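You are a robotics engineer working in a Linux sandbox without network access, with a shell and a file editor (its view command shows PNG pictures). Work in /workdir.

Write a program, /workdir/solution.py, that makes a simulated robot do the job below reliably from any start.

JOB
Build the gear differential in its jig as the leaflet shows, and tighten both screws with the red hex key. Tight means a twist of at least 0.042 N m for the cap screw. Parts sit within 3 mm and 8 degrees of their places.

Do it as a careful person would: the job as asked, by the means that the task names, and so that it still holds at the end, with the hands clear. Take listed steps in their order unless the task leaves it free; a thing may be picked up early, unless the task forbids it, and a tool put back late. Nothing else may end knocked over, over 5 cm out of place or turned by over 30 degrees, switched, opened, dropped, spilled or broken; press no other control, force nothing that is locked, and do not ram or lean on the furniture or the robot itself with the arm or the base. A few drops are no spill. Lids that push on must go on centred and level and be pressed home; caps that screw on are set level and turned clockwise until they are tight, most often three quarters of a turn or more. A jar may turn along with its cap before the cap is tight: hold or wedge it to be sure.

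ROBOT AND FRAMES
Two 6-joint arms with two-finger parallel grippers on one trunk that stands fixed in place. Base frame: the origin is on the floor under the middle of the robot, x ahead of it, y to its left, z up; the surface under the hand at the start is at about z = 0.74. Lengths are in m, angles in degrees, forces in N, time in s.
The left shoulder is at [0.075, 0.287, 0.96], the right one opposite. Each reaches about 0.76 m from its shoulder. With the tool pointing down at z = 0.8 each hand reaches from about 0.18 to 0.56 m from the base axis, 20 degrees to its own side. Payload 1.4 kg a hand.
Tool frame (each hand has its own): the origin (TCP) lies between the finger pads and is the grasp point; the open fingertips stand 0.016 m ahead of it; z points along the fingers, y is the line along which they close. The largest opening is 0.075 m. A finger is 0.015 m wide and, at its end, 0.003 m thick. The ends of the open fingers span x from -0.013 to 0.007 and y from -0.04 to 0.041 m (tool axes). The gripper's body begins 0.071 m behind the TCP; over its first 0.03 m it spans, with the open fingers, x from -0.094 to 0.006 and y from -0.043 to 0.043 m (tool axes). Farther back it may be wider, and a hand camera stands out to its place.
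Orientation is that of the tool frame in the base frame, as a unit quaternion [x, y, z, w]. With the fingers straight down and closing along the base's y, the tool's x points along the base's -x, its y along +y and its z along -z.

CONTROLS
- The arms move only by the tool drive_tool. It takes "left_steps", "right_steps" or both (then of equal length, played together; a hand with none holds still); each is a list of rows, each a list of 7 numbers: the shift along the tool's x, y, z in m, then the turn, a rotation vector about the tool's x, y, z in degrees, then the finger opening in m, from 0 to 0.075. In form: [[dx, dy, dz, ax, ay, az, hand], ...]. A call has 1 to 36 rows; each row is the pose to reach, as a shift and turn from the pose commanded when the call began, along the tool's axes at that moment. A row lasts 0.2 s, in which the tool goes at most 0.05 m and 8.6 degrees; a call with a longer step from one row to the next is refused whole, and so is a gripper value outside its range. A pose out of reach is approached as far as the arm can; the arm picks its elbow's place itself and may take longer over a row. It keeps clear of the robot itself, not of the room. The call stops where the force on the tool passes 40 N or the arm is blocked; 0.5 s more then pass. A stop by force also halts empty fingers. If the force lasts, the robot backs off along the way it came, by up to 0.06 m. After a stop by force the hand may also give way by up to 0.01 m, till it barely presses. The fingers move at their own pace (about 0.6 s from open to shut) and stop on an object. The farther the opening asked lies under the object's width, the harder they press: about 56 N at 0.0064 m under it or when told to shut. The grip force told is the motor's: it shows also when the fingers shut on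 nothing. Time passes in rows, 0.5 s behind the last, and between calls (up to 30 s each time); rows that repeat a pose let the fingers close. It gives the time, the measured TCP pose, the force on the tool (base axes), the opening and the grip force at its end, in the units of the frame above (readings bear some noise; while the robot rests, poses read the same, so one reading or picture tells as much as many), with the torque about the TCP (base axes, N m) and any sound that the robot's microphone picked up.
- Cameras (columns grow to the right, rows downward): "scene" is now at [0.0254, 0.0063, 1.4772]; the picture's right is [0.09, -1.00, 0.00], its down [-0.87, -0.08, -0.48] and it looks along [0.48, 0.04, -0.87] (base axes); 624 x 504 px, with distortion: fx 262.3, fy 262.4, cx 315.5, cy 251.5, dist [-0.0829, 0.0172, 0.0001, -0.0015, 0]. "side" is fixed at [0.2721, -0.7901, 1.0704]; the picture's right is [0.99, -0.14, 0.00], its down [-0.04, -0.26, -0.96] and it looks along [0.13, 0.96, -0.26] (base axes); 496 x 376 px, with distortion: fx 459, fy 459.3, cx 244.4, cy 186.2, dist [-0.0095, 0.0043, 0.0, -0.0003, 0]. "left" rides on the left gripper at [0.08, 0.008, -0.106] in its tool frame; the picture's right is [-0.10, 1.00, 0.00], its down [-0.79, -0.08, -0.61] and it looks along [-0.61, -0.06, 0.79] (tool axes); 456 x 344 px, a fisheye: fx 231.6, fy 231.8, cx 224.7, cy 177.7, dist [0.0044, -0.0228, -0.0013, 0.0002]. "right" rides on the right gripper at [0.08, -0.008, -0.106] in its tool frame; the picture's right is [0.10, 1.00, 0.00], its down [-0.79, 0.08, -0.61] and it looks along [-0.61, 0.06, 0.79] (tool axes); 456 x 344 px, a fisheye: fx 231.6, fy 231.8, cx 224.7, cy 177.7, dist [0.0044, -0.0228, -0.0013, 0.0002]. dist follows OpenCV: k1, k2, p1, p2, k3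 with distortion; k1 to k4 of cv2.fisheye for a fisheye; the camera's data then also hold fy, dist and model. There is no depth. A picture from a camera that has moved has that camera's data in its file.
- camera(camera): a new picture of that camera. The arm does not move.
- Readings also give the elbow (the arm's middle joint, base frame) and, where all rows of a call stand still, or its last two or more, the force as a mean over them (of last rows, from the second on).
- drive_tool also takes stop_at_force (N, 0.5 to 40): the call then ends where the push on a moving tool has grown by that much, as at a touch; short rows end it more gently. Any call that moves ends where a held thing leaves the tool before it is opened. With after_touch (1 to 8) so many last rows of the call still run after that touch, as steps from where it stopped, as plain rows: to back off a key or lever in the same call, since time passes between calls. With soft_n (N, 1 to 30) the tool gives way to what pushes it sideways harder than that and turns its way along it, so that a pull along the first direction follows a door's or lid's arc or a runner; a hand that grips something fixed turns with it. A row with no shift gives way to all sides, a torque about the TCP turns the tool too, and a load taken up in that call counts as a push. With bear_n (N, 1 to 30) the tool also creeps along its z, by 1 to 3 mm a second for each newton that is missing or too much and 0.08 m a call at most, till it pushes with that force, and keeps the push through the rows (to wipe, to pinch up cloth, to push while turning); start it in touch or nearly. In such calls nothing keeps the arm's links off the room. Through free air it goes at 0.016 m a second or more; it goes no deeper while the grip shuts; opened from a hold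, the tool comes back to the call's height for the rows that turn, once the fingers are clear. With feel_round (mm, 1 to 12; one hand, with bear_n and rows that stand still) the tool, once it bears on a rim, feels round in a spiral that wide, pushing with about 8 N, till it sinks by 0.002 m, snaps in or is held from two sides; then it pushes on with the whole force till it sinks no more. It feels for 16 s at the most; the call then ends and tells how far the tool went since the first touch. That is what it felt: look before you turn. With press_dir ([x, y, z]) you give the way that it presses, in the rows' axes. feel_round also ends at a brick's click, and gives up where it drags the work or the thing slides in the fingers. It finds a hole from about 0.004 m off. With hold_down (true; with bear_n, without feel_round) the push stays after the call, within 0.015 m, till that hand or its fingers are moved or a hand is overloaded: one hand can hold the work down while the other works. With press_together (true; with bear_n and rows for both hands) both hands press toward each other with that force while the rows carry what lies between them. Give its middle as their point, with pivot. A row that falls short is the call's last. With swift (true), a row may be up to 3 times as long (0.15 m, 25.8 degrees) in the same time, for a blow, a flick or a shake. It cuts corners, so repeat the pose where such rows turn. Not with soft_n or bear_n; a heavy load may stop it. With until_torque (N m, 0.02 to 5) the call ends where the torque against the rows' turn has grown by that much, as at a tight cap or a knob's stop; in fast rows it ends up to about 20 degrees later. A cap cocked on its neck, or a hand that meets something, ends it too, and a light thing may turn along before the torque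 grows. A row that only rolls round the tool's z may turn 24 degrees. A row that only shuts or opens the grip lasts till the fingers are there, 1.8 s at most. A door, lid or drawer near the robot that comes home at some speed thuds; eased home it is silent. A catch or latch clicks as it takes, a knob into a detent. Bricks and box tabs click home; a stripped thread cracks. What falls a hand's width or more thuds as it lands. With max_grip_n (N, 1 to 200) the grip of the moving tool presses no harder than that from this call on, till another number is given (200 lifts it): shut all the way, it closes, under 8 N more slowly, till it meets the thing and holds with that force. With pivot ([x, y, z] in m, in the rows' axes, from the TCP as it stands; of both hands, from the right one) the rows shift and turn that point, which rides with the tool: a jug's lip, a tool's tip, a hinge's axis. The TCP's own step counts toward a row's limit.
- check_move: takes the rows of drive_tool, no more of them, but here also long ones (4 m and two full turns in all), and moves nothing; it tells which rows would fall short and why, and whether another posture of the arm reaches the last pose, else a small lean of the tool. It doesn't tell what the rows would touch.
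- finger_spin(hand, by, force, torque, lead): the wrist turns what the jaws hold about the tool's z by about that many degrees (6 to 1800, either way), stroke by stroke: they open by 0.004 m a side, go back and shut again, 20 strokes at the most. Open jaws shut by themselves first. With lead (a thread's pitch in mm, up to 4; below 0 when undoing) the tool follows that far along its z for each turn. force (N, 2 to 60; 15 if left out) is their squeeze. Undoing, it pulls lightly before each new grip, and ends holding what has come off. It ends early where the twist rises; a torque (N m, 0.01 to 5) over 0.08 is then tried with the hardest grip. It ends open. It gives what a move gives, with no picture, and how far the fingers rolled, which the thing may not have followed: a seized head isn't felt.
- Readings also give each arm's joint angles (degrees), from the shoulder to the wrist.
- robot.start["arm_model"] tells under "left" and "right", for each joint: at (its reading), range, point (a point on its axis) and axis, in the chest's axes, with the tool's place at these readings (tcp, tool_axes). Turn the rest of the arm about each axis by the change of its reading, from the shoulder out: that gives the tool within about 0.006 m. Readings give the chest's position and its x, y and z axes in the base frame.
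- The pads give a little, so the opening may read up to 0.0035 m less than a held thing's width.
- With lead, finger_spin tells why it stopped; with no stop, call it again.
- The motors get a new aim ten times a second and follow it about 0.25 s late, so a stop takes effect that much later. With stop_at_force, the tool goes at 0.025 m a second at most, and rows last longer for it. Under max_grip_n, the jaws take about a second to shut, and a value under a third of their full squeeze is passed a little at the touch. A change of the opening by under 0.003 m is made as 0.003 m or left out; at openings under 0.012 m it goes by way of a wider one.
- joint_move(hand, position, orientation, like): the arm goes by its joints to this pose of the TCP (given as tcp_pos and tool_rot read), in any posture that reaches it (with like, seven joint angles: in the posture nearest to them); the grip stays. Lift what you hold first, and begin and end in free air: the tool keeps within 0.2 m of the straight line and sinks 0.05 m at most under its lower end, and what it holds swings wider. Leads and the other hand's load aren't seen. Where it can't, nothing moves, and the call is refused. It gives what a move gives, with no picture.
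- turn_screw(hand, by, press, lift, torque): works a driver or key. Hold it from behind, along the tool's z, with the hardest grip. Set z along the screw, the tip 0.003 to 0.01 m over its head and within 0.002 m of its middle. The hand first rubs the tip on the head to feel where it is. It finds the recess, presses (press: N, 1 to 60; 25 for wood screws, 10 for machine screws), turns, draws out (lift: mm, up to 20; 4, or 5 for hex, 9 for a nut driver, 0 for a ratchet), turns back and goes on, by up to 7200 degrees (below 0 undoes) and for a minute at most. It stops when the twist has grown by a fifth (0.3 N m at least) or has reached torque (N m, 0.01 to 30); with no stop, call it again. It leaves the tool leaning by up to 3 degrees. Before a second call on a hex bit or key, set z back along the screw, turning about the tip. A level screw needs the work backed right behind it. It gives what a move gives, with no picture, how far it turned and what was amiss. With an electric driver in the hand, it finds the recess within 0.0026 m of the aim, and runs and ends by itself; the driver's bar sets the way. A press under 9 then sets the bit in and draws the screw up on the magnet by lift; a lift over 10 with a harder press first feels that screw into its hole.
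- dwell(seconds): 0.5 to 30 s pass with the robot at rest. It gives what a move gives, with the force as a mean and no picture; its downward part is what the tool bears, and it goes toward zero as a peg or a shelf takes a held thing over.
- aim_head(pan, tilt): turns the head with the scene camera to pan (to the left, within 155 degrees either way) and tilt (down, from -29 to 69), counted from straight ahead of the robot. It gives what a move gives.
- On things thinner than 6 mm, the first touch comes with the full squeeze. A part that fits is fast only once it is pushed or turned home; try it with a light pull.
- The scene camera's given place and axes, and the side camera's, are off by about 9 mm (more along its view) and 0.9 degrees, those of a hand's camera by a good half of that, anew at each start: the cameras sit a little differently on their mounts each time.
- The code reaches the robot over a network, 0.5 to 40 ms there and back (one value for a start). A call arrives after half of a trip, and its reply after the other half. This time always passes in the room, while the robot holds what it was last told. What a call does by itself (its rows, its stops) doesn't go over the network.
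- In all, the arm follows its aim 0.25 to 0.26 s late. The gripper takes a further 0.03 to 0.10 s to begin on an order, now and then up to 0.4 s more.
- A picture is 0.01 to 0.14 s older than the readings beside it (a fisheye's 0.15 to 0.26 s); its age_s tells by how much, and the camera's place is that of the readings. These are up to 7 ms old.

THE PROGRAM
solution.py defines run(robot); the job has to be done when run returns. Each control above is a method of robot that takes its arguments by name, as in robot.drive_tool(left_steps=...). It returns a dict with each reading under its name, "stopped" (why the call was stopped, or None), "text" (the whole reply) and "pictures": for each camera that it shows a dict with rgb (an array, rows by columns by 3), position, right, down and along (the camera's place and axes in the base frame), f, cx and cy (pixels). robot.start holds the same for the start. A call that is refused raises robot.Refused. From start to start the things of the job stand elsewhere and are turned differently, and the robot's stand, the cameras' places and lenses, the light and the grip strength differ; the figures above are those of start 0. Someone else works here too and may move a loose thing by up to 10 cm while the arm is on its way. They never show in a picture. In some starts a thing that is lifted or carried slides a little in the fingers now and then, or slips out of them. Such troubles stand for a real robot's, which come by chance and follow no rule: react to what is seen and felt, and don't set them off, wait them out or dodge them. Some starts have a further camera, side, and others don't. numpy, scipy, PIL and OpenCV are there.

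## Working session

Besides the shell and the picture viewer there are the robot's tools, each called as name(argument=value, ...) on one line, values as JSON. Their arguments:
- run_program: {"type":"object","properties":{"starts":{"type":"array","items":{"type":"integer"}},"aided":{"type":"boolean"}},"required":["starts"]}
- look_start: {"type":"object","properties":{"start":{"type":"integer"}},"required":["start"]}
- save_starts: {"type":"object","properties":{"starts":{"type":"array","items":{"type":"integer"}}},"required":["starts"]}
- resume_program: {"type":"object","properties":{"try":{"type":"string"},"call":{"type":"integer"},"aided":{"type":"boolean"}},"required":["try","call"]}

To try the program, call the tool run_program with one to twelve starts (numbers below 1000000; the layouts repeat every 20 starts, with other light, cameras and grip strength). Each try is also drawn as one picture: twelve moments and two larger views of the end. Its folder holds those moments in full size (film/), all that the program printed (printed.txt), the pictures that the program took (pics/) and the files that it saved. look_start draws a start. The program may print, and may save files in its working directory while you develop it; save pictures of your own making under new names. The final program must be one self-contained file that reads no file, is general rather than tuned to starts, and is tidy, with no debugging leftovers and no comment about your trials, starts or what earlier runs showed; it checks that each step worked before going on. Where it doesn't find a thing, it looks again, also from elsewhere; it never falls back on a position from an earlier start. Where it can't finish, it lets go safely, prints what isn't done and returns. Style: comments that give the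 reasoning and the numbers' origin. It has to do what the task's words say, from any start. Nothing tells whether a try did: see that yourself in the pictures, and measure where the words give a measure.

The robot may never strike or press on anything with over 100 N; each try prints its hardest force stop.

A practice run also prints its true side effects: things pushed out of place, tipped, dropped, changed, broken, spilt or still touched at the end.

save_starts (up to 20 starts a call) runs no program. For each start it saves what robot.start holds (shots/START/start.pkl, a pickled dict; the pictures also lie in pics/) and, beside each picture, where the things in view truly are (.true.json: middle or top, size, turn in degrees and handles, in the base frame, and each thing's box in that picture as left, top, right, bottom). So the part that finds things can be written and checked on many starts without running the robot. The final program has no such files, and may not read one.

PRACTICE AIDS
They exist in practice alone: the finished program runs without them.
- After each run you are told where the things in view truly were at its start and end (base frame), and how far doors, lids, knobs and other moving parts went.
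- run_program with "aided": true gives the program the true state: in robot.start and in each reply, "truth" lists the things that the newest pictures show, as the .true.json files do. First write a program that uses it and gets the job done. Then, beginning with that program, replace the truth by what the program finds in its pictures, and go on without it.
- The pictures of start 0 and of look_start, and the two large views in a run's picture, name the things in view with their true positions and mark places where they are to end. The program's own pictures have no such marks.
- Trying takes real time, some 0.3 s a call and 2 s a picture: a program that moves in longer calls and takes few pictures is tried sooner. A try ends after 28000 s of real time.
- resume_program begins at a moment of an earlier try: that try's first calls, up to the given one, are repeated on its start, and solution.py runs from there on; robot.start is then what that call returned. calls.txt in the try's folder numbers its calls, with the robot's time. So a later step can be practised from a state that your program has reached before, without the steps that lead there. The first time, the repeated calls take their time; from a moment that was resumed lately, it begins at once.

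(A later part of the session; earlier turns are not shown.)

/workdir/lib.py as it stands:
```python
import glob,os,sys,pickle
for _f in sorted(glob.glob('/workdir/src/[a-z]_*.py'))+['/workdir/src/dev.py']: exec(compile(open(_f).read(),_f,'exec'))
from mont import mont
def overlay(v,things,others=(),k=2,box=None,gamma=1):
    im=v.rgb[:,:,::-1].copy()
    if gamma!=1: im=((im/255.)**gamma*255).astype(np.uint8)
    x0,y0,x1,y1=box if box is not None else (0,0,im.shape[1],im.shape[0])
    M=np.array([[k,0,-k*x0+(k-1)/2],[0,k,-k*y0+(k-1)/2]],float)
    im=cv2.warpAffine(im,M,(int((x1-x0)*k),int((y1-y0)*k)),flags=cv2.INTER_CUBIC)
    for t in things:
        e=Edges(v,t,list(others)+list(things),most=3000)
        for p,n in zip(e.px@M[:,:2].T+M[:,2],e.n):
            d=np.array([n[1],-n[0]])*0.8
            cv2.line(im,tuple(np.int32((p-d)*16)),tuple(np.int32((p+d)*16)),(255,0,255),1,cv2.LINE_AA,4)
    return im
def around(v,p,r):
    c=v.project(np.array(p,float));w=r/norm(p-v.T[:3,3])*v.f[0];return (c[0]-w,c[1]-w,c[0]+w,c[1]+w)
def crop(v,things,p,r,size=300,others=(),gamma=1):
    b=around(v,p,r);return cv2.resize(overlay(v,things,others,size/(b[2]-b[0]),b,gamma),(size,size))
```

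```bash
cd /workdir && cat src/j_handle.py src/k_build.py
```

```text
# ---------------------------------------------------------------------------- taking parts

class Hold:
    """A way to hold a part: the point between the pads (mm along its axis), the width there, how far the
    fingertips reach past that point, the squeeze, and the step between the closing directions that work."""

    def __init__(self, height, width, past, force=200, step=15, flip=False):
        self.point, self.width, self.past, self.force = height * MM * Z, width * MM, past * MM, force
        self.step, self.flip = step, flip
        self.eased = max(self.width + 0.006, 0.014)  # the opening that lets go; under 12 mm the jaws swing wider

    def grip(self, turn, lean, depth=1.0, side=0.0):
        """The tool in the part's frame; `depth` scales the reach past the point, `side` (mm) moves it off the middle."""
        R = (rx(math.pi) if self.flip else np.eye(3)) @ pointing([0, 0, 0], turn, lean)[:3, :3]
        return frame(self.point, R) @ frame([side * MM, 0, depth * self.past - 0.016])

    def has(self, opening):
        """Whether the jaws' reading fits this part; the pads give by up to 2 mm."""
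        return -0.003 < opening - self.width < 0.0015


HOLDS = {"case": Hold(31, 54, 8), "lower sun": Hold(32, 28, 4.5), "cross": Hold(4.7, 27.8, 2.2, step=90),
         "upper sun": Hold(9, 8, 8, flip=True), "gasket": Hold(0.75, 54.2, 2.5, 6), "ring": Hold(16.5, 19.4, 5),
         "first screw": Hold(16, 6.6, 3), "second screw": Hold(16, 6.6, 3), "key": Hold(86, 13.2, 20, step=180),
         "bearing": Hold(4.5, 31.8, 3.5), "cup": Hold(12, 16, 6)}

# Where the full hold has no room, shallower ones and ones by a fingertip's corner may do: depth, side and cost.
VARIANTS = ((1, 0, 0), (0.6, 0, 0.8), (0.6, -3, 1.1), (0.6, 3, 1.1), (0.3, 0, 1.7), (0.3, -3.5, 2), (0.3, 3.5, 2))
LEANS = [*range(-90, -50, 10), *range(-50, 51, 5), *range(60, 91, 10)]


def backed(T, by):
    """The tool's pose T drawn back half upward and half along itself, square to the closing line."""
    way = Z - T[:3, 2]
    return lifted(T, by * unit(way - (way @ T[:3, 1]) * T[:3, 1]))


class Handler(Stock):
    """Plans grips, and picks parts up with them."""

    def strain(self, hand, T, above):
        """How awkward a working pose is for the arm, from 0; infinite if it or the pose `above` is out of reach."""
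        q = hand.joints_for(T, 5 * RAD)
        if q is None or hand.joints_for(above, 4 * RAD) is None:
            return math.inf
        spare = np.minimum(q - hand.chain.lo, hand.chain.hi - q)
        spare[2] = q[2] - hand.chain.crank - 15 * RAD
        return (np.maximum(0, 1 - spare / (25 * RAD)) ** 2).sum() + 0.1 * abs(q[5]) + 0.3 * abs(q[4])

    def crowding(self, hand, T, fingers, name):
        """How close a working pose comes to other things than the named one, from 0 to 2.3; infinite if it touches."""
        q = hand.joints_for(T, 2 * RAD)
        room = -1 if q is None else self.room(hand, q, fingers, None, (name, "left", "right"), far=0.009)
        return 1.5 * (math.exp(-room / 0.0025) + math.exp(-room / 0.0007)) if room > 0.0003 else math.inf

    def plan(self, thing, uses):
        """The cheapest way to take a thing: (cost, hand, tool in the thing's frame, opening, place), or None.

        `uses(hand, grip)` lists what the job can do with a grip, each as its cost and the thing's pose at its place.
        Reach is quickly checked and room slowly, so room is checked in the order of the other costs.
        """
        hold, options, best, least = HOLDS[thing.name], [], None, 2.0
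        for hand, lean, turn in itertools.product(self.hands, LEANS, range(0, 360, hold.step)):
            grip = hold.grip(turn, lean)
            T = thing.T @ grip
            if T[2, 2] < -0.4 and abs(T[2, 1]) < 0.62:
                cost = self.strain(hand, T, backed(T, 0.05)) + abs(lean) / 25 + 2 * (1 + T[2, 2])
                options += [(cost + more + variant[2], hand, (turn, lean, *variant[:2]), place)
                            for more, place in (uses(hand, grip) if cost < math.inf else ()) for variant in VARIANTS]
        openings = {min(0.075, max(0.014, hold.width + gap)): cost for gap, cost in ((0.016, 0), (0.009, 0.3))}
        swept = {opening: finger_shape(hold.width, opening) for opening in [*openings, hold.eased]}
        loose, takes, leaves = finger_shape(hold.width + 0.003), {}, {}

        def taking(hand, T):
            fingers, palm, _ = hand.body(T, loose)
            if apart(fingers, thing, 0.002) > 0.0001 and apart(palm, thing, 0.005) > 0.004:
                for opening, cost in openings.items():
                    cost += self.crowding(hand, T, swept[opening], thing.name)
                    if cost < math.inf and self.crowding(hand, backed(T, 0.016), swept[opening], thing.name) < math.inf:
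                        yield cost, opening

        for cost, hand, way, place in sorted(options, key=lambda option: option[0]):
            if best and cost + 0.6 * least > best[0]:
                break
            grip = hold.grip(*way)
            if (hand, way) not in takes:
                takes[hand, way] = min(taking(hand, thing.T @ grip), default=(math.inf, None))
            tight, opening = takes[hand, way]
            if opening:
                key = hand, *(place @ grip).round(4).ravel()
                if key not in leaves:
                    leaves[key] = self.crowding(hand, place @ grip, swept[hold.eased], thing.name)
                tight += leaves[key]
                least = min(least, tight)
                if cost + tight < (best[0] if best else math.inf):
                    best = cost + tight, hand, grip, opening, place
        return best

    def placing(self, places, rise):
        """The `uses` for `plan` when a thing is to come down from `rise` above to any of some poses."""
        rated = {}

        def uses(hand, grip):
            for place in places:
                T = place @ grip
                key = hand, *T.round(4).ravel()
                if key not in rated:
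                    rated[key] = self.strain(hand, T, lifted(T, rise))
                if rated[key] < math.inf:
                    yield rated[key], place
        return uses

    def confirm(self, hand, thing):
        score = self.look(hand, thing).scores.get(thing.name)
        if score is not None and score < 0.13:
            raise Trouble(f"the {thing.name} is no longer where it was")

    def take(self, thing, hand, grip, opening):
        """Picks a thing up and lifts it clear of whatever it stood in."""
        hold, allow = HOLDS[thing.name], np.r_[0.7 * MM, 0.7 * MM, 1.0 * MM, [1.5 * RAD] * 3]
        near = min(hold.past, 0.01) + 0.014
        self.park(self.other(hand))
        hand.jaws = opening
        self.travel(hand, backed(thing.T @ grip, 0.045))
        self.confirm(hand, thing)
        hand.slide(backed(thing.T @ grip, near))
        self.confirm(hand, thing)
        hand.settle(backed(thing.T @ grip, near), thing.centre(), allow * [2, 2, 4, 1, 1, 1], 3)
        hand.slide(backed(thing.T @ grip, 0.002), 0.008)
        for _ in range(2):
            self.look(hand, thing)
            hand.settle(thing.T @ grip, apply(thing.T, hold.point), allow)
        hand.grip(0, hold.force)
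        print("gripped", hand.opening, (gap(hand.tool(), thing.T @ grip) * SC).round(1))  #dev
        if not hold.has(hand.opening):
            hand.grip(opening)
            raise Trouble(f"the grip on the {thing.name} failed")
        self.homes[thing.name] = thing.T.copy()

        # The pads centre the part and square it; a round one keeps its turn about its own axis.
        held = inv(hand.tool()) @ thing.T
        point, axis, turn = apply(held, hold.point), held[:3, 2], np.cross(held[:3, :3] @ grip[:3, 1], Y)
        turn -= (turn @ axis) * axis * (hold.step < 90)
        thing.T = hand.tool() @ frame(point * [1, 0, 1], rot(turn)) @ frame(-point) @ held
        axes = np.kron(np.eye(2), hand.tool()[:3, :3])
        self.world.put(thing, axes @ spread([0.4, 0.5, 0.4], [1.5, 1, 1.5]) @ axes.T, hand)
        self.look(hand, thing)
        hand.slide(lifted(hand.tool(), 0.048 if thing.name == "key" else 0.035), 0.01)
        self.watch(hand, thing)
        print("in hand", hand.opening, (gap(inv(hand.tool()) @ thing.T @ grip, np.eye(4)) * SC).round(1))  #dev

    def watch(self, hand, *wanted):
        """Looks, and checks in that picture that the held part has not slid in the fingers.

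        The hand's camera always sees the part from the same side, so its errors would add up from picture to
        picture; the part is measured anew only where it has plainly moved, or is asked for.
        """
        thing = self.world.held(hand)
        if not HOLDS[thing.name].has(hand.opening):
            raise Trouble(f"the {thing.name} has slipped out")
        view, scene = self.look(hand, *[t for t in wanted if t is not thing]), self.world.scene(hand)
        axes = np.kron(np.eye(2), hand.tool()[:3, :3])
        slip = axes @ spread([1, 0.3, 1.5], [1, 4, 1]) @ axes.T + spread([0, 0, 2.5], 0)
        trial, edges = thing.at(thing.T), Edges(view, thing, scene)
        before, after = agreement([edges]), fit_thing(trial, [view], scene, slip)[0]
        moved = norm(view.project(apply(trial.T @ inv(thing.T), edges.pts)) - edges.px, axis=1).mean() if len(edges.px) else 0
        print("   watch %.2f %.2f moved %.1f" % (before, after, moved), (gap(trial.T, thing.T) * SC).round(1))  #dev
        if moved > 0.8 and after > max(PRESENT, before + 0.08):
            self.world.loosen(thing, slip)
            wanted = (thing,)
            print("   SLIP")  #dev
        if thing in wanted:
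            self.world.measure(hand, view, thing, PRESENT)
        view.cache = {}

    def let_go(self, hand, T, cov, rise=0.04):
        """Opens the fingers, takes the part to be at T from now on, and draws the hand up."""
        thing = self.world.held(hand)
        hand.grip(HOLDS[thing.name].eased)
        thing.T = T.copy()
        self.world.put(thing, cov)
        self.last_seen[thing.name] = thing.centre()
        hand.slide(backed(hand.tool(), rise), 0.01)

    def set_down(self, hand, T):
        """Stands the held thing down at T, on the table or a board."""
        thing = self.world.held(hand)

        def goal(up):
            return lifted(T @ inv(self.world.grips[thing.name][1]), up)

        self.travel(hand, goal(0.035))
        self.watch(hand)
        hand.slide(goal(0.004), 0.01)
        hand.settle(goal(0.003), T[:3, 3], np.r_[MM, MM, 1.5 * MM, [1.5 * RAD] * 3], 4)
        hand.slide(goal(-0.0005), 0.003, False)
        self.let_go(hand, T, spread(2, 5))


# ---------------------------------------------------------------------------- building

class Fit:
    """How a part sits on its base and gets there, in mm.

    `at` is its frame in the base's, `folds` the number of turns about its axis that are as good. It is lined up
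    at each of the heights `hovers`, which lie just over those where it begins to engage, and let go at `drop`,
    where the fingers would meet the case. `twist` (degrees) is how far it is wiggled if it does not go in.
    """

    def __init__(self, base, at, folds, hovers, drop=0, twist=0):
        self.base, self.at, self.folds, self.twist = base, at, folds, twist * RAD
        self.hovers, self.drop = np.array(hovers) * MM, drop * MM


ROUND = 24  # folds that stand for any turn
SCREW_RUN = 4.5 * MM  # a screw stands this much higher on the start of its thread than when it is tight
# In the leaflet's order; the screws are tightened before the bearing goes on.
FITS = {"case": Fit("jig", spot(0, 0, 28.5, 90), 2, [17], twist=5),
        "lower sun": Fit("case", spot(0, 0, -10.3), ROUND, [32.8], 24),
        "cross": Fit("case", spot(0, 0, 31.5, 45), 4, [11.8], 5.8, 5),
        "upper sun": Fit("case", spot(0, 0, 73.3) @ frame(R=rx(math.pi)), ROUND, [6], 1.5),
        "gasket": Fit("case", spot(0, 0, 38.3), 4, [8.7], 3),
        "ring": Fit("case", spot(0, 0, 39.8), 4, [36, 7], twist=4),
        "first screw": Fit("ring", spot(PITCH / MM, 0, -2.3), ROUND, [11.5]),
        "second screw": Fit("ring", spot(PITCH / MM, 0, -2.3, 180), ROUND, [11.5]),
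        "bearing": Fit("ring", spot(0, 0, 9.9), ROUND, [26, 13.5]),
        "cup": Fit("ring", spot(0, 0, 21.2), ROUND, [14.5], twist=35)}


def turned(T, point, angle):
    """T turned about the vertical through a point."""
    return frame(point, rz(angle)) @ frame(-point) @ T


def heading(T):
    return math.atan2(T[1, 0], T[0, 0])


class Builder(Handler):
    """Puts the parts in, and checks each."""

    def __init__(self, robot):
        super().__init__(robot)
        self.homes, self.done = {}, []

    def seat(self, name, fold=0):
        """A part's place on its base as that is known now. The base stands level in the jig."""
        fit, base = FITS[name], self.things[FITS[name].base]
        T = frame(base.centre(), rz(heading(base.T))) @ frame(-base.shape.mid)
        return T @ fit.at @ frame(R=rz(2 * math.pi * fold / fit.folds))

    def headroom(self, name):
        """The height over its seat at which a part passes 15 mm over all that is built."""
        top = max(apply(t.T, t.shape.skin)[:, 2].max() for t in self.things.values() if t.name in ["jig"] + self.done)
        return max(FITS[name].hovers[0] + 0.015, top + 0.015 - lowest(self.things[name].at(self.seat(name))))

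    def press_round(self, hand, T, tip, angles, force):
        """Takes the tool from the pose T round the vertical through the point `tip`, bearing down on that."""
        path = [hand.joints_for(turned(T, tip, angle), 1.5 * RAD) for angle in angles]
        if any(q is None for q in path):
            raise Trouble(f"the {hand.name} arm can't turn that far")
        commands = [command + hand.lead(q, -force * Z, apply(inv(T), tip)) for q, command in zip(path[1:], hand.led(np.array(path)))]
        return hand.play(commands + commands[-1:])

    def feel_in(self, hand, force, radius):
        """Lets the robot feel for the opening under the held part."""
        down = -hand.chain.fk(hand.q)[2, :3]
        hand.play([hand.q] * 10, bear_n=force, feel_round=radius, press_dir=down.tolist())

    def insert(self, hand, name, fold):
        thing, fit = self.things[name], FITS[name]

        def goal(up):
            return lifted(self.seat(name, fold) @ inv(self.world.grips[name][1]), up)

        def short():
            off = gap(thing.T, lifted(self.seat(name, fold), fit.drop))
            print("   short", (off * SC).round(1), hand.force)  #dev
            return off[2] > 0.0018

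        if fit.base != "jig":
            self.world.loosen(self.things[fit.base], spread([0.3, 0.3, 0.05], [0.05, 0.05, 0.7]))
        self.travel(hand, goal(self.headroom(name)))
        self.watch(hand, thing)
        for up in fit.hovers:
            hand.slide(goal(up + 0.002), 0.008)
            for _ in range(2):
                self.watch(hand)
                foot = np.r_[self.seat(name)[:2, 3], lowest(thing.at(self.seat(name))) + up]
                hand.settle(goal(up), foot, np.r_[0.3 * MM, 0.3 * MM, 1.2 * MM, RAD, RAD, (0.7 if fit.folds < ROUND else 3) * RAD])
            print("   hover", (gap(thing.T, self.seat(name, fold)) * SC).round(1))  #dev
        hand.slide(goal(fit.drop - 0.001), 0.003, False)
        if short() and fit.twist:
            swing = np.r_[0:1:7j, 1:-1:13j, -1:0:7j] * fit.twist
            for part in np.array_split(swing, 4):
                self.press_round(hand, goal(fit.drop), self.seat(name)[:3, 3], part, 3)
                if not short():
                    break
        if short():
            self.feel_in(hand, 6, 3)
        if short():
            hand.slide(lifted(hand.tool(), 0.01), 0.004, False)
            raise Trouble(f"the {name} does not go in")
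        # Folds are alike, so the part's axes are now counted like its base's; a round part keeps its own.
        seat = self.seat(name)
        seat = turned(seat, seat[:3, 3], (heading(thing.T) - heading(seat)) * (fit.folds == ROUND))
        self.let_go(hand, seat, spread([0.6, 0.6, 0.3], [0.3, 0.3, 1.5]), max(0.03, self.headroom(name) - fit.drop))

    def inspect(self, hand, name):
        """Looks at a part that has been put in from two sides. Returns whether it sits in its place."""
        thing, fit = self.things[name], FITS[name]
        ahead = math.atan2(*(thing.centre() - hand.chain.base)[1::-1]) / RAD
        slope = 20 if name == "lower sun" else 40
        views = sum((self.behold(hand, thing.centre(), ahead + turn, slope, 0.18, thing) for turn in (-45, 45)), [])
        scene = [t for t in self.things.values() if t is not thing]
        fits = []
        for up in np.r_[0, 0.004:fit.hovers[0]:0.005]:
            trial = thing.at(lifted(thing.T, up))
            score = fit_thing(trial, views, scene, spread([1.5, 1.5, 2], [5, 5, 3]))[0]
            fits.append((score + 0.05 * (up == 0), trial))
            print("   inspect %.0f: %.2f" % (up * 1e3, score), (gap(trial.T, thing.T) * SC).round(1))  #dev
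        dev_thing(self, name, "placed")  #dev
        return True

    def put_in(self, name):
        thing, fit = self.study(name), FITS[name]
        seats = [lifted(self.seat(name, fold), fit.drop) for fold in range(fit.folds)]
        found = self.plan(thing, self.placing(seats, self.headroom(name) - fit.drop))
        if found is None:
            raise Trouble(f"no grip on the {name}")
        cost, hand, grip, opening, place = found
        fold = [seat is place for seat in seats].index(True)
        dev_plan(thing, found)  #dev
        self.take(thing, hand, grip, opening)
        self.insert(hand, name, fold)
        if not self.inspect(hand, name):
            raise Trouble(f"the {name} does not sit right")
        if name in ("case", "ring"):
            self.firm.append(name)

    def recover(self):
        """After a mishap: puts back what is still held, forgets what is lost, and gets the hands clear."""
        for hand in self.hands:
            thing = self.world.held(hand)
            if thing and not HOLDS[thing.name].has(hand.opening):
                self.last_seen[thing.name] = thing.centre()
                self.world.forget(thing.name)
                hand.grip(HOLDS[thing.name].eased)
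            if hand.tool()[2, 3] < 0.9:
                hand.glide(hand.line(backed(hand.tool(), 0.04)) or [self.raised(hand, hand.q, 0.03)], 0.01, False)
            if self.world.held(hand):
                self.set_down(hand, self.homes[thing.name])

    def attempt(self, step, *arguments):
        for _ in range(4):
            try:
                return step(*arguments)
            except Trouble as trouble:
                print(f"{trouble}; trying again")
                self.recover()
        raise Trouble("four attempts failed")

    def build(self):
        if self.table is None:
            self.take_stock()
            dev_mark(self, "stock")  #dev
        for name in FITS:
            if name not in self.done:
                self.attempt(self.put_in, name)
                self.done.append(name)
                dev_mark(self, name)  #dev
        for hand in self.hands:
            self.park(hand)


def run(robot):
    builder = Builder(robot)
    try:
        builder.build()
    except Trouble as trouble:
        print(f"Not done: {trouble}")
```

```bash
cd /workdir && cat src/dev.py go.py build.sh pr.sh
```

```text
import pickle as _pk, time as _tm, os as _os, io as _io
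np.set_printoptions(precision=3,suppress=True,linewidth=170)
SC=np.array([1e3,1e3,1e3,57.3,57.3,57.3])
_out=None
def print(*a,**k):
    global _out
    import builtins,sys
    if __name__=='lib' or __name__=='__main__' and 'robot_link' not in sys.argv[0]: return builtins.print(*a,**k)
    if _out is None: _out=open('out.txt','w')
    builtins.print(*a,file=_out,flush=True)
class Rec:
    """dev only: logs calls"""
    def __init__(s,robot):
        s.r=robot;s.start=robot.start;s.Refused=robot.Refused;s.f=open('log.pkl','wb');s.n=0;s.tag=None;s.truth={};s.t=0
        s.put('start',{},robot.start)
    def put(s,name,k,r):
        r=dict(r);s.t=r.get('t',s.t)
        if r.get('truth'):
            s.last_truth=r['truth']
            for n in {t['name'] for t in r['truth']}:
                new=[t for t in r['truth'] if t['name']==n]
                old=[o for o in s.truth.get(n,[]) if all(norm(np.array(o['centre'])-t['centre'])>.006 for t in new)]
                s.truth[n]=(new+old)[:2 if n in('sun gear','cap screw') else 1]
        if r.get('pictures'): r['pictures']={c:{**p,'rgb':cv2.imencode('.png',p['rgb'])[1]} for c,p in r['pictures'].items() if c=='scene' or name=='start'}
        _pk.dump((name,k,r,s.tag),s.f);s.f.flush()
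    def __getattr__(s,name):
        def f(**k):
            try: r=getattr(s.r,name)(**k)
            except s.Refused as e:
                print('REFUSED',name,e);raise
            s.n+=1;s.put(name,k,r)
            if name in('finger_spin','turn_screw') or r.get('stopped') or 'bear_n' in k or 'sound' in r.get('text','') or 'out of reach' in r.get('text',''):
                print('  [%d %s] %s | %s'%(s.n,name,(r.get('stopped') or '')[:110],' ; '.join(l for l in r['text'].split('\n') if not l.startswith(('left_','right_','chest','head pan','stopped','t:','truth')))[:200]))
            return r
        return f
def load_log(d):
    L=[];f=open(d+'/log.pkl','rb')
    while True:
        try: e=_pk.load(f)
        except EOFError: break
        for p in (e[2].get('pictures') or {}).values(): p['rgb']=cv2.imdecode(p['rgb'],1)
        L.append(e)
    return L
def rpose(r,h): return frame(r[h+'_tcp_pos'],Rotation.from_quat(r[h+'_tool_rot']).as_matrix())
def down(p,yaw=0,pitch=0,side=0): return frame(p,rz(yaw*RAD)@rx(side*RAD)@ry((180-pitch)*RAD))
class _P(_pk.Pickler):
    def persistent_id(s,o):
        if isinstance(o,type) and globals().get(o.__name__) is o and o.__module__ not in('builtins',) and not o.__module__.startswith(('scipy','numpy')): return 'c:'+o.__name__
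        if isinstance(o,Rec): return 'robot'
        if isinstance(o,Shape):
            for k,v in SHAPES.items():
                if v is o: return 's:'+k
    def reducer_override(s,o):
        if type(o).__name__ in globals() and globals()[type(o).__name__] is type(o) and hasattr(o,'__dict__') and not type(o).__module__.startswith(('scipy','numpy')):
            d=dict(o.__dict__)
            if 'cache' in d: d['cache']={}
            return (_blank_proxy,(type(o),),d)
        return NotImplemented
import copyreg as _cr
_blank_proxy=object.__new__
def dev_dump(o,f): _P(open(f,'wb')).dump(o)
def dev_load(f,robot=None):
    class U(_pk.Unpickler):
        def persistent_load(s,p): return robot if p=='robot' else SHAPES[p[2:]] if p[0]=='s' else globals()[p[2:]]
    return U(open(f,'rb')).load()
_t0=_tm.time()
def dev_mark(cell,name):
    cell.ncalls=cell.robot.n;cell.seen_truth=cell.robot.truth
    dev_dump(cell,'cp_%s.pkl'%name.replace(' ','_'))
    import resource
    print('=== CHECKPOINT',name,'call',cell.robot.n,'t',cell.robot.t,'real %.0f cpu %.0f MB %d'%(_tm.time()-_t0,_tm.process_time(),resource.getrusage(0).ru_maxrss/1024))
def dev_resume(robot,run,name):
    c=dev_load('/workdir/runs/%s/cp_%s.pkl'%(run,name.replace(' ','_')),robot);robot.n=c.ncalls;robot.truth=c.seen_truth
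    return c
def dev_look(cell,hand,view,wanted):
    n=cell.robot.n;o=[]
    for k,v in view.scores.items():
        if v is None: continue
        f=view.last[k];o.append('%s %.2f'%(k,v)+(' %s v%.1f m%.0f'%((f[0]*SC).round(1),f[1],f[2]) if any(t.name==k for t in wanted) or f[2]>25 else ''))
    print(' look',n,hand.name,'|'.join(o),'' if view.steady else 'UNSTEADY')
    _os.makedirs('v',exist_ok=True);held=cell.world.held(hand)
    dev_dump((view,[t.at(t.T.copy()) for t in cell.things.values()],[t.name for t in wanted]+([held.name] if held else []),hand.tool()),'v/%04d.pkl'%n)
TRUE_NAME={'key':'red hex key','case':'differential case','gasket':'gasket','bearing':'hub bearing','ring':'ring gear','cross':'planet cross','sun':'sun gear','cup':'drive cup','screw':'cap screw'}
def dev_off(cell):
    j=cell.robot.truth.get('differential jig');J=cell.things['jig'].T
    if not j: return np.eye(4)
    return frame([*j[0]['centre'][:2],TABLE],rz((j[0]['yaw']+90)*RAD))@inv(J)
def dev_thing(cell,name,tag):
    t=cell.things[name];T=dev_off(cell)@t.T;c=apply(T,t.shape.mid);ts=cell.robot.truth.get(TRUE_NAME[KIND[name]],[])
    o='  THING %s %s %s tilt %.0f yaw %.0f'%(name,tag,(c*1e3).round(1),math.acos(np.clip(T[2,2],-1,1))/RAD,math.atan2(T[1,0],T[0,0])/RAD)
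    if ts:
        u=min(ts,key=lambda u:norm(u['centre']-c));d=(u['centre']-c)*1e3
        o+=' | truth %s tilt %d yaw %d'%(d.round(1),u['tilt'],u['yaw'])+' BAD'*int(norm(d)>3.5 or abs(u['tilt']-math.acos(np.clip(T[2,2],-1,1))/RAD)>6)
    print(o)
def dev_plan(thing,found):
    cost,hand,grip,opening,place=found
    print("plan",thing.name,hand.name,round(cost,2),(hand.joints_for(thing.T@grip,0)/RAD).round(0),(hand.joints_for(place@grip,0)/RAD).round(0),round(opening,3),"lean %.0f"%(math.acos(min(1,abs(grip[2,2])))/RAD),(apply(inv(grip),HOLDS[thing.name].point)*1e3).round(1))
_run=run
def run(robot):
    import traceback
    try: _run(Rec(robot))
    except Exception: print(traceback.format_exc());raise
#!/bin/bash
# build.sh exp.py : dev build ; build.sh : final build
cd /workdir
if [ -n "$1" ]; then cat src/[a-z]_*.py src/dev.py "$@" > solution.py
else cat src/[a-z]_*.py | grep -v '#dev' > solution.py; fi
python3 -m py_compile solution.py
#!/bin/bash
# pr.sh [run] : printed.txt without landmark scores
R=$(ls -d /workdir/runs/$1* | tail -1); echo $R
sed -E 's/(jig|gear board|flange board) [0-9.]+(\||$)//g; s/  +/ /g' $R/out.txt | cut -c1-${W:-260}
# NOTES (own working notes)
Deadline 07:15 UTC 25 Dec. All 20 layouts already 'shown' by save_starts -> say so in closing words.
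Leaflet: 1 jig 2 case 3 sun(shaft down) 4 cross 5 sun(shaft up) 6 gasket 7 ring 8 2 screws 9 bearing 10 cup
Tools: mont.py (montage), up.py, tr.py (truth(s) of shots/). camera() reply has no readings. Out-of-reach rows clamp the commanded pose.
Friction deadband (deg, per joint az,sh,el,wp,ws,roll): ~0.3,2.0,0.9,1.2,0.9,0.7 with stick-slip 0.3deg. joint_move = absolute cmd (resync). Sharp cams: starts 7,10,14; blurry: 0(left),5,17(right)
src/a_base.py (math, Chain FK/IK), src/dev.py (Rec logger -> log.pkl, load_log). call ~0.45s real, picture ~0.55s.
Pictures right after a move are STALE (arm still moving): need ~0.4-0.5 s extra hold/dwell. Link-vs-motor backlash only ~+-0.1deg. Pulses (1 row, amp 1.4-2x band, from centred cmd) give 0.1-0.5deg steps (slope ~0.45); azimuth needs static edge drive. Dither leaves 0.1-0.5deg.
```

```bash
cd /workdir && W=200 ./pr.sh 031_start42 | grep -v "spot\|pose\|settle" | sed -n '/CHECKPOINT lower sun/,$p' | head -70
```

```text
(no output)
```

```bash
cd /workdir && W=200 ./pr.sh 031_start44 | grep -v "spot\|pose\|settle\|THING.*found" | head -70; W=200 ./pr.sh 031_start47 | grep -v "spot\|pose\|settle\|THING.*found" | tail -40
```

```text
/workdir/runs/031_start44
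marks [(array([495.7, -18.2]), np.float64(0.3)), (array([483.2, 190.4]), np.float64(-0.2)), (array([ 481.1, -231.9]), np.float64(1.5))]
marks [(array([494.4, -18.1]), np.float64(0.3)), (array([481.9, 189.7]), np.float64(-0.2)), (array([ 479.8, -231.1]), np.float64(1.5))]
 look 9 left flange board 0.76 
 look 11 left flange board 0.84 
 look 13 left jig 0.64 
 look 15 left jig 0.70 
 look 17 left gear board 0.98 
 look 20 right gear board 0.85 
 look 22 right jig 0.78 [ 2.6 -4.4 4.6 -0.2 -0.3 -0.1] v0.7 m36|gear board 0.74 
 look 24 right jig 0.78 
 look 26 right jig 0.87 
glide off right [-0.189 -0.409 1.174 2.73 0.359 -0.999] None t: 58.5

 look 28 right flange board 0.02 UNSTEADY
=== CHECKPOINT stock call 29 t 62.1 real 194 cpu 69 MB 283
 look 31 left case 0.49 [ 0.6 -1.3 -1.3 -0.2 -0.3 0.1] v1.3 m4 
 look 33 left case 0.41 [ 0.6 0.3 -1.4 0.1 -0.2 0.2] v0.8 m2 
 look 35 left case 0.38 [ 0.4 -0.2 -0.9 -0.2 -0.3 0.1] v0.6 m2 
plan case right 3.38 [ 29. 49. 96. 10. -45. -52.] [ 15. 73. 44. 70. -37. 87.] 0.07 lean 35 [ 0. -0. 8.]
 look 38 right case 0.71 [ 8.4 6.3 2.3 0.9 0.3 -0.2] v5.1 m16 UNSTEADY
 look 40 right case 0.72 [ 1. 3. -0.3 -0.1 0.3 0.2] v1.1 m16 
 look 43 right case 0.66 [-1.7 2.3 0.3 -0.1 0. -0.4] v0.7 m46 
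 look 46 right case 0.62 [-0.9 2.6 0. 0. 0.1 -0.3] v0.6 m23 
gripped 0.0529 [-0. -0.6 0.7 -1.3 -0.8 -0.5]
 look 49 right case 0.60 [-0.2 2.2 0.1 0.4 0.2 0.8] v1.7 m6 
 look 51 right gear board 0.69 
 watch 0.62 0.66 moved 0.5 [-0.3 2. -0.2 -0.3 -0.2 0.2]
in hand 0.0529 [-0.3 -0.2 1.3 -1.2 -1.6 0.3]
 look 54 right gear board 0.03 UNSTEADY
 watch 0.54 0.55 moved 0.3 [ 0.3 -0.2 0. -0.3 -0.8 0.2]
 look 56 right gear board 0.04 UNSTEADY
 watch 0.61 0.62 moved 0.3 [ 0.5 -0.1 -0.1 -0. -1. 0.1]
 look 65 right gear board 0.04 UNSTEADY
 watch 0.59 0.59 moved 0.3 [ 0.5 -0.1 -0.1 -0.2 -0.9 0.2]
 hover [-0.8 3.1 22.4 0.3 -0.3 -0.7]
glide off right [-0.159 -1.904 0.03 0.604 -2.577 -0.089] None t: 176.2

 short [ 2.3 5.8 21.9 2.8 -0.6 -0.2] [-1. 0. 4.3]
the right arm can't turn that far; trying again
glide off right [ 0.097 3.411 -3.011 1.262 0.256 -0.174] None t: 178.7

 look 78 right gear board 0.90 
 watch 0.64 0.63 moved 0.4 [-0. 1.4 -0.2 -0. 0.1 -0.2]
 look 88 left case 0.48 [ 1.5 -2.7 -0.8 -0.8 -1.2 -1.3] v5.3 m2 
 look 90 left case 0.39 [ 0.5 0.3 -1.5 -0. -0.1 0.2] v1.3 m2 
 look 92 left case 0.38 [ 0.5 -0.1 -0.9 -0.1 -0.2 -0. ] v0.6 m1 
plan case right 3.42 [ 30. 49. 96. 8. -43. -52.] [ 15. 73. 43. 70. -37. 88.] 0.07 lean 35 [ 0. -0. 8.]
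 look 95 right case 0.65 [ 1. 3. 0.8 0.3 2.6 -0.2] v1.6 m18 
 look 97 right case 0.70 [-0.1 1.3 -0.1 0.3 0.4 0. ] v0.9 m3 
 look 101 right case 0.64 [0.3 1.4 0.1 0.1 0.3 0.1] v1.1 m3 
 look 105 right case 0.65 [0.5 1.9 0.2 0.1 0.3 0.2] v0.7 m13 
gripped 0.0526 [-0.3 0.3 0.3 -0.6 -0.5 -0.2]
 look 107 right case 0.60 [-0.1 1.1 0.1 -0. 0.2 0.2] v1.7 m2 
 look 109 right gear board 0.77 
 watch 0.66 0.66 moved 0.3 [-0.1 1.1 0. 0.1 0. -0. ]
in hand 0.0526 [ 0.1 -0. 0.2 -0.5 -0.6 0.5]
 look 112 right flange board 0.01 UNSTEADY
 watch 0.45 0.47 moved 0.4 [ 0.2 -0.1 1.1 -0.2 -0.9 -0.2]
 look 114 right gear board 0.02 UNSTEADY
 watch 0.55 0.57 moved 0.4 [ 0.6 -0.3 0.7 -0.5 -1.2 -0.1]
 look 123 right gear board 0.04 UNSTEADY
 watch 0.57 0.59 moved 0.4 [ 0.6 -0.3 0.7 -0.5 -1.3 -0.1]
 hover [ 0.1 2.4 20.8 -0.1 -0.6 -0.4]
glide off right [-0.206 -1.832 0.153 0.748 -2.473 -0.043] None t: 293.2

 short [ 1.3 4.9 20.4 2.6 -0.3 -0.2] [-1.7 -0.4 4.9]
the right arm can't turn that far; trying again
 look 136 right gear board 0.81 
 watch 0.66 0.66 moved 0.2 [ 0.1 0.7 0.2 0.5 0.1 -0.3]
 [56 drive_tool] | right hand out of reach, approached as far as the arm can: row 1 (row 1: the arm would meet the robot's body; short by 0.041 m and 2.0 degrees) ; right joints allow a turn about the
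 [57 drive_tool] | right hand out of reach, approached as far as the arm can: row 1 (row 1: the arm would meet the robot's body; short by 0.043 m and 2.0 degrees) ; right joints allow a turn about the
 [58 drive_tool] | right hand out of reach, approached as far as the arm can: row 1 (row 1: the arm would meet the robot's body; short by 0.042 m and 2.0 degrees) ; right joints allow a turn about the
 [59 drive_tool] | right hand out of reach, approached as far as the arm can: row 1 (row 1: the arm would meet the robot's body; short by 0.043 m and 2.0 degrees) ; right joints allow a turn about the
 [60 drive_tool] | right hand out of reach, approached as far as the arm can: row 1 (row 1: the arm would meet the robot's body; short by 0.041 m and 2.0 degrees) ; right joints allow a turn about the
 [61 drive_tool] | right hand out of reach, approached as far as the arm can: row 1 (row 1: the arm would meet the robot's body; short by 0.042 m and 2.0 degrees) ; right joints allow a turn about the
 [62 drive_tool] | right hand out of reach, approached as far as the arm can: row 1 (row 1: the arm would meet the robot's body; short by 0.042 m and 2.0 degrees) ; right joints allow a turn about the
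gripped 0.0 [ 57.7 -61.6 63.9 -6.9 2.5 -3.9]
the grip on the case failed; trying again
 look 69 left case 0.57 [ 0.2 -0.9 -0.5 -0.1 -0.1 -0.2] v1.1 m3 
 look 71 left case 0.68 [ 0.3 -0.2 -0.4 0.1 0.1 0. ] v0.8 m1 
 look 73 left case 0.72 [ 0.3 -0.1 -1.2 -0.1 0.2 -0.3] v0.7 m2 
plan case right 1.04 [79. 50. 88. 16. 36. 68.] [ 49. 53. 67. 61. -3. -25.] 0.07 lean 0 [0. 0. 8.]
route right 47 -2.5 [0.025 0.016]
 [75 drive_tool] | right hand out of reach, approached as far as the arm can: row 21 (row 21: the arm would meet the robot's body; short by 0.02 m and 2.0 degrees) ; right joints allow a turn about th
glide off right [-5.687 -4.626 1.115 5.791 -3.036 -4.251] None t: 186.3

 look 76 right case 0.05 [ 0.6 -0.8 0.2 -0.1 -0. 0.1] v2.8 m1 UNSTEADY
the case is no longer where it was; trying again
 look 81 left case 0.58 [ 0. -0.3 -0.2 -0.3 0. 0.1] v1.3 m0 
 look 83 left case 0.70 [ 0.2 0.2 -0.2 0.2 0.3 -0.1] v0.8 m1 
 look 85 left case 0.70 [ 0.3 -0. -1.3 -0.2 0.2 -0.3] v0.7 m2 
plan case right 1.03 [79. 50. 88. 16. 35. 68.] [ 49. 53. 67. 61. -3. -25.] 0.07 lean 0 [0. 0. 8.]
route right 47 -2.6 [0.025 0.017]
 [87 drive_tool] | right hand out of reach, approached as far as the arm can: row 24 (row 24: the arm would meet the robot's body; short by 0.024 m and 2.0 degrees) ; right joints allow a turn about t
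glide off right [-6.318 -3.799 -0.251 6.791 -3.284 -2.356] None t: 228.5

 look 88 right case 0.03 [-0.3 0.2 -0.3 0.1 -0. -0.1] v2.9 m0 UNSTEADY
the case is no longer where it was; trying again
 look 93 left case 0.56 [ 0.1 -0.4 -0.9 -0.3 -0. -0.2] v1.3 m1 
 look 95 left case 0.70 [ 0.2 0.1 -0.3 0.1 0.3 0.1] v0.8 m1 
 look 97 left case 0.70 [ 0.4 -0.1 -1.3 0.1 0.3 -0.1] v0.7 m2 
plan case right 1.04 [79. 50. 88. 16. 35. 68.] [ 49. 53. 67. 61. -3. -25.] 0.07 lean 0 [0. 0. 8.]
route right 47 -1.6 [0.025 0.017]
 [99 drive_tool] | right hand out of reach, approached as far as the arm can: row 20 (row 20: the arm would meet the robot's body; short by 0.013 m and 1.0 degrees) ; right joints allow a turn about t
glide off right [-5.719 -4.238 0.561 7.144 -4.127 -1.303] None t: 269.5

 look 100 right case 0.04 [-0.3 1. 0.1 -0. -0. -0.1] v2.8 m1 UNSTEADY
the case is no longer where it was; trying again
Not done: four attempts failed
```

```bash
cd /workdir && W=200 ./pr.sh 031_start42 | grep -v "spot\|pose\|settle\|THING.*found" | sed -n '/CHECKPOINT case/,$p' | head -90
```

```text
=== CHECKPOINT case call 116 t 263.8 real 453 cpu 96 MB 419
 look 118 left lower sun 0.85 [ 0.3 -1.2 -1.7 -0.3 0.2 -0. ] v1.6 m2 
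 look 120 left lower sun 0.65 [ 0.1 0.2 -0.4 0.2 -0.2 0. ] v1.3 m0 
 look 122 left lower sun 0.61 [ 0.2 0.1 -1. -0.3 -0.4 0. ] v1.2 m2 
plan lower sun left 0.57 [ -9. 26. 119. 34. 0. 6.] [-48. 54. 60. 64. 1. -4.] 0.044 lean 0 [ 0. 0. 11.5]
 look 124 left lower sun 0.61 [ 0.3 -0.3 -1.6 -0.4 0.3 -0. ] v1.5 m1 
 look 126 left lower sun 0.63 [ 0.4 0. -0.1 0. -0.1 0. ] v1.2 m2 
 look 128 left lower sun 0.61 [-0.2 0.1 1. 0. -0.1 -0. ] v1.3 m2 
 look 129 left lower sun 0.61 [-0.4 0.2 0.9 0. 0. -0. ] v1.2 m1 
gripped 0.0265 [ 0.3 -0.1 0.8 -0.1 0.3 -0. ]
 look 131 left lower sun 0.56 [-0.2 0.2 0.3 -0.4 -0.4 -0. ] v1.5 m0 
 look 133 left flange board 0.94 
 watch 0.67 0.71 moved 0.3 [ 0.3 0.1 -0.5 0.6 0.1 0. ]
in hand 0.0265 [ 0.5 0.1 0.8 0. -0.5 -0. ]
 look 135 left case 0.71 
 watch 0.58 0.60 moved 0.6 [ 0.6 -0.4 -0.6 0.1 -1.3 0. ]
 look 137 left case 0.73 
 watch 0.41 0.54 moved 1.7 [ 1.5 -1.5 0.7 -4.5 -4.2 -0. ]
 SLIP
 look 146 left case 0.70 
 watch 0.52 0.54 moved 0.1 [ 0.4 -0.3 0.2 -0.5 -0.6 0. ]
 hover [ 0.2 -0.3 31.9 -2.7 -2.8 1.1]
 short [ 1.4 -1. -0.9 -0.3 -0.2 -0.1] [ 2.8 -3.3 3. ]
 short [ 1.4 -1. -0.9 -0.3 -0.2 -0.1] [ 2.8 -3.3 3. ]
 short [ 1.4 -1. -0.9 -0.3 -0.2 -0.1] [ 2.8 -3.3 3. ]
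the left arm can't reach there; trying again
 look 160 right case 0.79|lower sun 0.89 [-1.2 0.6 1.4 -0.1 -0.1 -0. ] v1.1 m2 
 look 162 right case 0.76|lower sun 0.55 [ 0.2 -0.5 1.3 -0.1 0.1 0. ] v0.7 m1 
 look 164 right case 0.78|lower sun 0.81 [-0.5 -0.4 1.4 -0.1 0. -0. ] v0.7 m1 
no grip on the lower sun; trying again
 look 167 right case 0.79|lower sun 0.88 [-0.6 0.1 1.1 0.1 -0. -0. ] v0.6 m1 
 look 169 right case 0.72|lower sun 0.68 [ 0.1 -0.5 1.3 -0. -0. -0. ] v0.6 m1 
 look 171 right case 0.74|lower sun 0.86 [-0.3 -0.2 1.2 -0.2 -0. -0. ] v0.6 m1 
no grip on the lower sun; trying again
 look 174 right case 0.78|lower sun 0.91 [-0.7 0.1 1.3 0. -0. -0. ] v0.6 m1 
 look 176 right case 0.71|lower sun 0.54 [ 0. -0. 0.2 -0. 0. 0. ] v0.6 m0 
 look 178 right case 0.78|lower sun 0.84 [-0.6 -0.6 1.9 0. 0. -0. ] v0.6 m1 
no grip on the lower sun; trying again
Not done: four attempts failed
```

```bash
cd /workdir && W=200 ./pr.sh 031_start52 | grep -v "spot\|pose\|settle\|THING.*found" | sed -n '/CHECKPOINT ring/,$p' | head -90
```

```text
=== CHECKPOINT ring call 351 t 674.5 real 1206 cpu 140 MB 293
 look 353 right first screw 0.84 [ 0.3 -1.8 -3.3 -0.1 0.5 -0. ] v1.1 m1 
 look 355 right first screw 0.88 [ 0.5 1.1 -0.3 -1.1 0.7 -0. ] v0.9 m5 
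 look 357 right first screw 0.85 [ 3.2 -0.9 -4.9 0.3 -0.1 -0. ] v0.7 m1 
plan first screw right 0.66 [-22. 42. 99. 43. -1. 38.] [ 38. 48. 71. 65. -2. -49.] 0.023 lean 0 [ 0. 0. 13.]
 look 359 right first screw 0.84 [ 1.1 -1.7 -3.7 0. 0.1 0. ] v1.1 m1 
 look 361 right first screw 0.83 [ 0.7 -1.3 -2.5 -0.1 0.1 -0. ] v0.8 m1 
 look 363 right first screw 0.86 [ 0.9 -1.2 -2.1 0.3 -0. 0. ] v0.7 m1 
 look 366 right first screw 0.86 [ 0.9 -1. -1.9 0.2 0.2 0. ] v0.6 m2 
gripped 0.0051 [ 0.4 -0.1 0.5 0. 0.2 -0.5]
 look 368 right first screw 0.65 [ 0. -0.4 -0.3 -0.1 0.6 0. ] v1.1 m0 
 look 370 right flange board 0.95 
 watch 0.59 0.53 moved 2.4 [-0.3 0.2 2.3 3.7 2.3 -0. ]
in hand 0.0051 [ 0.2 0. 0.4 0.6 -0.5 -0.5]
 look 372 right ring 0.69|case 0.46 
 watch 0.59 0.55 moved 1.7 [ 0. -0.1 1.5 -2.3 0.2 0. ]
 look 374 right ring 0.58|case 0.40 
 watch 0.51 0.59 moved 6.7 [ 0.2 0.6 6.2 -2.4 0.1 0. ]
 SLIP
 look 383 right ring 0.56|case 0.40 
 watch 0.48 0.51 moved 0.2 [ 0. -0. -0.1 -0.4 0.4 0. ]
 hover [ 0.3 -0.7 14.1 -1.4 1.2 -0.3]
 short [ 0.3 -0.7 13.9 0.1 -0.7 -0.1] [1.4 0.6 6.1]
 short [ 0.3 -0.7 13.9 0.1 -0.7 -0.1] [1.4 0.6 6.1]
 [393 drive_tool] | right joints allow a turn about the tool's z of: [170.0, -70.0] ; the right tool went since the first touch: [0.0, -0.0001, 0.0]
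 short [ 0. 0.5 13.7 0. -2. -0.5] [-2. -2.4 4.4]
the first screw does not go in; trying again
 look 398 right flange board 0.95 
 watch 0.41 0.46 moved 1.2 [-0.5 0.9 -0.9 4.7 2.2 -0. ]
 look 408 right first screw 0.94 [-0.6 -1.5 -6.5 -2.5 -0.3 -0. ] v3.9 m3 
 look 410 right first screw 0.86 [0.4 2.2 0.1 2.1 2.2 0.6] v2.1 m3 
 look 412 right first screw 0.86 [ 2.8 -0.7 -4.6 0.6 -0.4 0.1] v0.8 m1 
plan first screw right 0.63 [-21. 42. 98. 43. -1. 24.] [ 38. 48. 71. 65. -2. -49.] 0.023 lean 0 [ 0. -0. 13.]
 look 414 right first screw 0.89 [ 1.5 -1.1 -3.8 0.3 -0.1 0. ] v1.1 m1 
 look 416 right first screw 0.84 [ 0.9 -0.7 -1.8 -0.1 0.1 0. ] v0.8 m0 
 look 418 right first screw 0.87 [ 0.7 -0.4 -1.2 -0.1 0. 0. ] v0.7 m1 
 look 424 right first screw 0.88 [ 0.8 -0.7 -1.4 -0.2 0.3 0. ] v0.7 m1 
gripped 0.0053 [ 0. -0.3 0.3 -0.1 -0.2 -0.2]
 look 426 right first screw 0.68 [-0. -0.2 -0.2 -0.5 0.5 0. ] v1.1 m0 
 look 428 right flange board 0.95 
 watch 0.66 0.57 moved 2.8 [-0.4 0.2 2.6 3.7 3.4 -0. ]
in hand 0.0053 [ 0.2 -0. 0.2 0.6 -0.2 -0.2]
 look 430 right ring 0.73|case 0.36 
 watch 0.56 0.50 moved 4.9 [ 0.1 -0.1 4.3 -5.9 0.8 -0. ]
 look 432 right ring 0.61|case 0.47 
 watch 0.37 0.56 moved 6.5 [ 0.1 0.8 5.6 -1.8 0.5 0. ]
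 SLIP
 look 441 right ring 0.56|case 0.47 
 watch 0.51 0.51 moved 0.2 [-0. -0.1 0. -0.6 0.6 0. ]
 hover [-0.1 -0.5 9.6 -0.9 1.7 -3.4]
 short [-0.5 1.4 3.8 0.2 -0.2 0.1] [-0.3 0.2 2.1]
 short [-0.5 1.4 3.8 0.2 -0.2 0.1] [-0.3 0.2 2.1]
 [451 drive_tool] | right joints allow a turn about the tool's z of: [170.0, -60.0] ; the right tool went since the first touch: [0.0, 0.0, -0.0001]
 short [ 0.8 0.8 3.4 0.8 -1. -0.1] [-3.7 -2.7 5.2]
the first screw does not go in; trying again
 look 456 right flange board 0.93 
 watch 0.32 0.54 moved 1.9 [-1.5 1.9 -0.8 7.7 7.2 -0.1]
 SLIP
route right 47 -0.3 [0.016 0.025]
 look 463 right first screw 0.90 [ 0.2 -1.9 -3.5 -1.8 -0.9 0. ] v4.0 m1 
 look 465 right first screw 0.88 [ 0.7 1. -1. -0.1 0.8 0.1] v2.0 m1 
 look 467 right first screw 0.87 [ 2.6 -0.7 -3.8 0.2 0.2 0. ] v0.8 m1 
plan first screw right 0.63 [-21. 42. 98. 43. -1. 25.] [ 38. 48. 71. 65. -2. -49.] 0.023 lean 0 [ 0. -0. 13.]
route right 47 -2.4 [0.025 0.021]
 look 469 right first screw 0.89 [ 1.7 -1.4 -4.9 -0.3 -0.1 -0. ] v1.1 m1 
 look 471 right first screw 0.87 [ 1.8 -1.4 -3.8 0.6 -0.3 0. ] v0.8 m2 
 look 473 right first screw 0.86 [ 0.7 -0.7 -1.5 -0.2 0. -0. ] v0.7 m0 
 look 475 right first screw 0.81 [ 0.6 -0.7 -1.2 -0.2 0.2 0. ] v0.6 m1 
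gripped 0.0053 [-0.4 0.3 -0.4 0.3 -0.3 -0.2]
 look 477 right first screw 0.58 [-0.1 -0.5 -0.5 -0.7 0.6 0. ] v1.1 m1 
 look 479 right flange board 0.95 
 watch 0.56 0.53 moved 4.8 [-0.8 0.7 4.6 7.3 6.9 0. ]
in hand 0.0053 [-0.5 -0.1 -0.3 0.9 -0.1 -0.2]
 look 481 right ring 0.70|case 0.43 
 watch 0.49 0.53 moved 4.3 [ 0.1 -0.7 3.8 -8. 0.8 -0. ]
 look 483 right ring 0.59|case 0.62 
 watch 0.35 0.66 moved 6.7 [-0. 0.6 6. -1.9 0.1 0. ]
 SLIP
 look 492 right ring 0.53|case 0.40 
 watch 0.46 0.47 moved 0.4 [ 0.1 0.3 0.1 0.4 0.3 -0. ]
 hover [-0. -0.1 13.2 -1. 1.5 -1.2]
 short [-0.6 0.7 4.3 0.4 -0. -0.3] [-0.4 0.2 2.2]
 short [-0.6 0.7 4.3 0.4 -0. -0.3] [-0.4 0.2 2.2]
 [502 drive_tool] | right joints allow a turn about the tool's z of: [170.0, -60.0] ; the right tool went since the first touch: [0.0, 0.0, -0.0001]
 short [ 0. 0.4 3.5 1. -1. -0.8] [-3.3 -0.4 5.9]
the first screw does not go in; trying again
 look 507 right flange board 0.95 
 watch 0.37 0.59 moved 4.2 [-1.1 1.6 -3.3 4.4 3.6 -0.1]
 SLIP
 look 514 right first screw 0.87 [ 1.6 -3.1 -4. 0.7 1.2 -0. ] v4.0 m2 
```

```bash
cd /workdir && cat show.py; python3 show.py 031_start52 418 424 426 428 430 432 441 456 -r 16 -b -t "first screw"
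```

```text
"""show.py run ids|all|a-b [-r radius_mm (0: whole picture)] [-n no overlay] [-s size] [-c cols] [-t thing]"""
from lib import *
import argparse
a=argparse.ArgumentParser();a.add_argument('run');a.add_argument('ids',nargs='*');a.add_argument('-r',type=float,default=45);a.add_argument('-n',action='store_true')
a.add_argument('-s',type=int,default=320);a.add_argument('-c',type=int,default=4);a.add_argument('-t');a.add_argument('-o',default='view/a.png');a.add_argument('-b',action='store_true');a.add_argument('-g',type=float,default=0.8);a.add_argument('-z',type=float,default=0);a=a.parse_args()
d=glob.glob('runs/%s*'%a.run)[0];have=sorted(int(os.path.basename(f)[:4]) for f in glob.glob(d+'/v/*.pkl'))
ids=[]
for s in a.ids or ['0-99999']:
    lo,hi=(s.split('-')*2)[:2];ids+=[i for i in have if int(lo)<=i<=int(hi)]
ims=[]
for i in ids:
    v,th,wanted,tool=dev_load(d+'/v/%04d.pkl'%i);T={t.name:t for t in th}
    for plain in([True,False] if a.b else [a.n]):
        draw=[] if plain else th+v.own[:1]+[t for t in v.own if 'fingers' in t.name]
        if a.r==0: im=overlay(v,draw,k=a.s/320,box=(0,0,456,270),gamma=a.g)
        else:
            n=a.t or (wanted[0] if wanted else 'jig');im=crop(v,draw,(T[n].centre() if n in T else T['jig'].centre())+a.z*1e-3*Z,a.r*1e-3,a.s,gamma=a.g)
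        cv2.putText(im,str(i),(3,14),0,0.5,(0,0,255),1);ims.append(im)
mont(ims,a.o,1,a.c);print(ids)
[418, 424, 426, 428, 430, 432, 441, 456]
```

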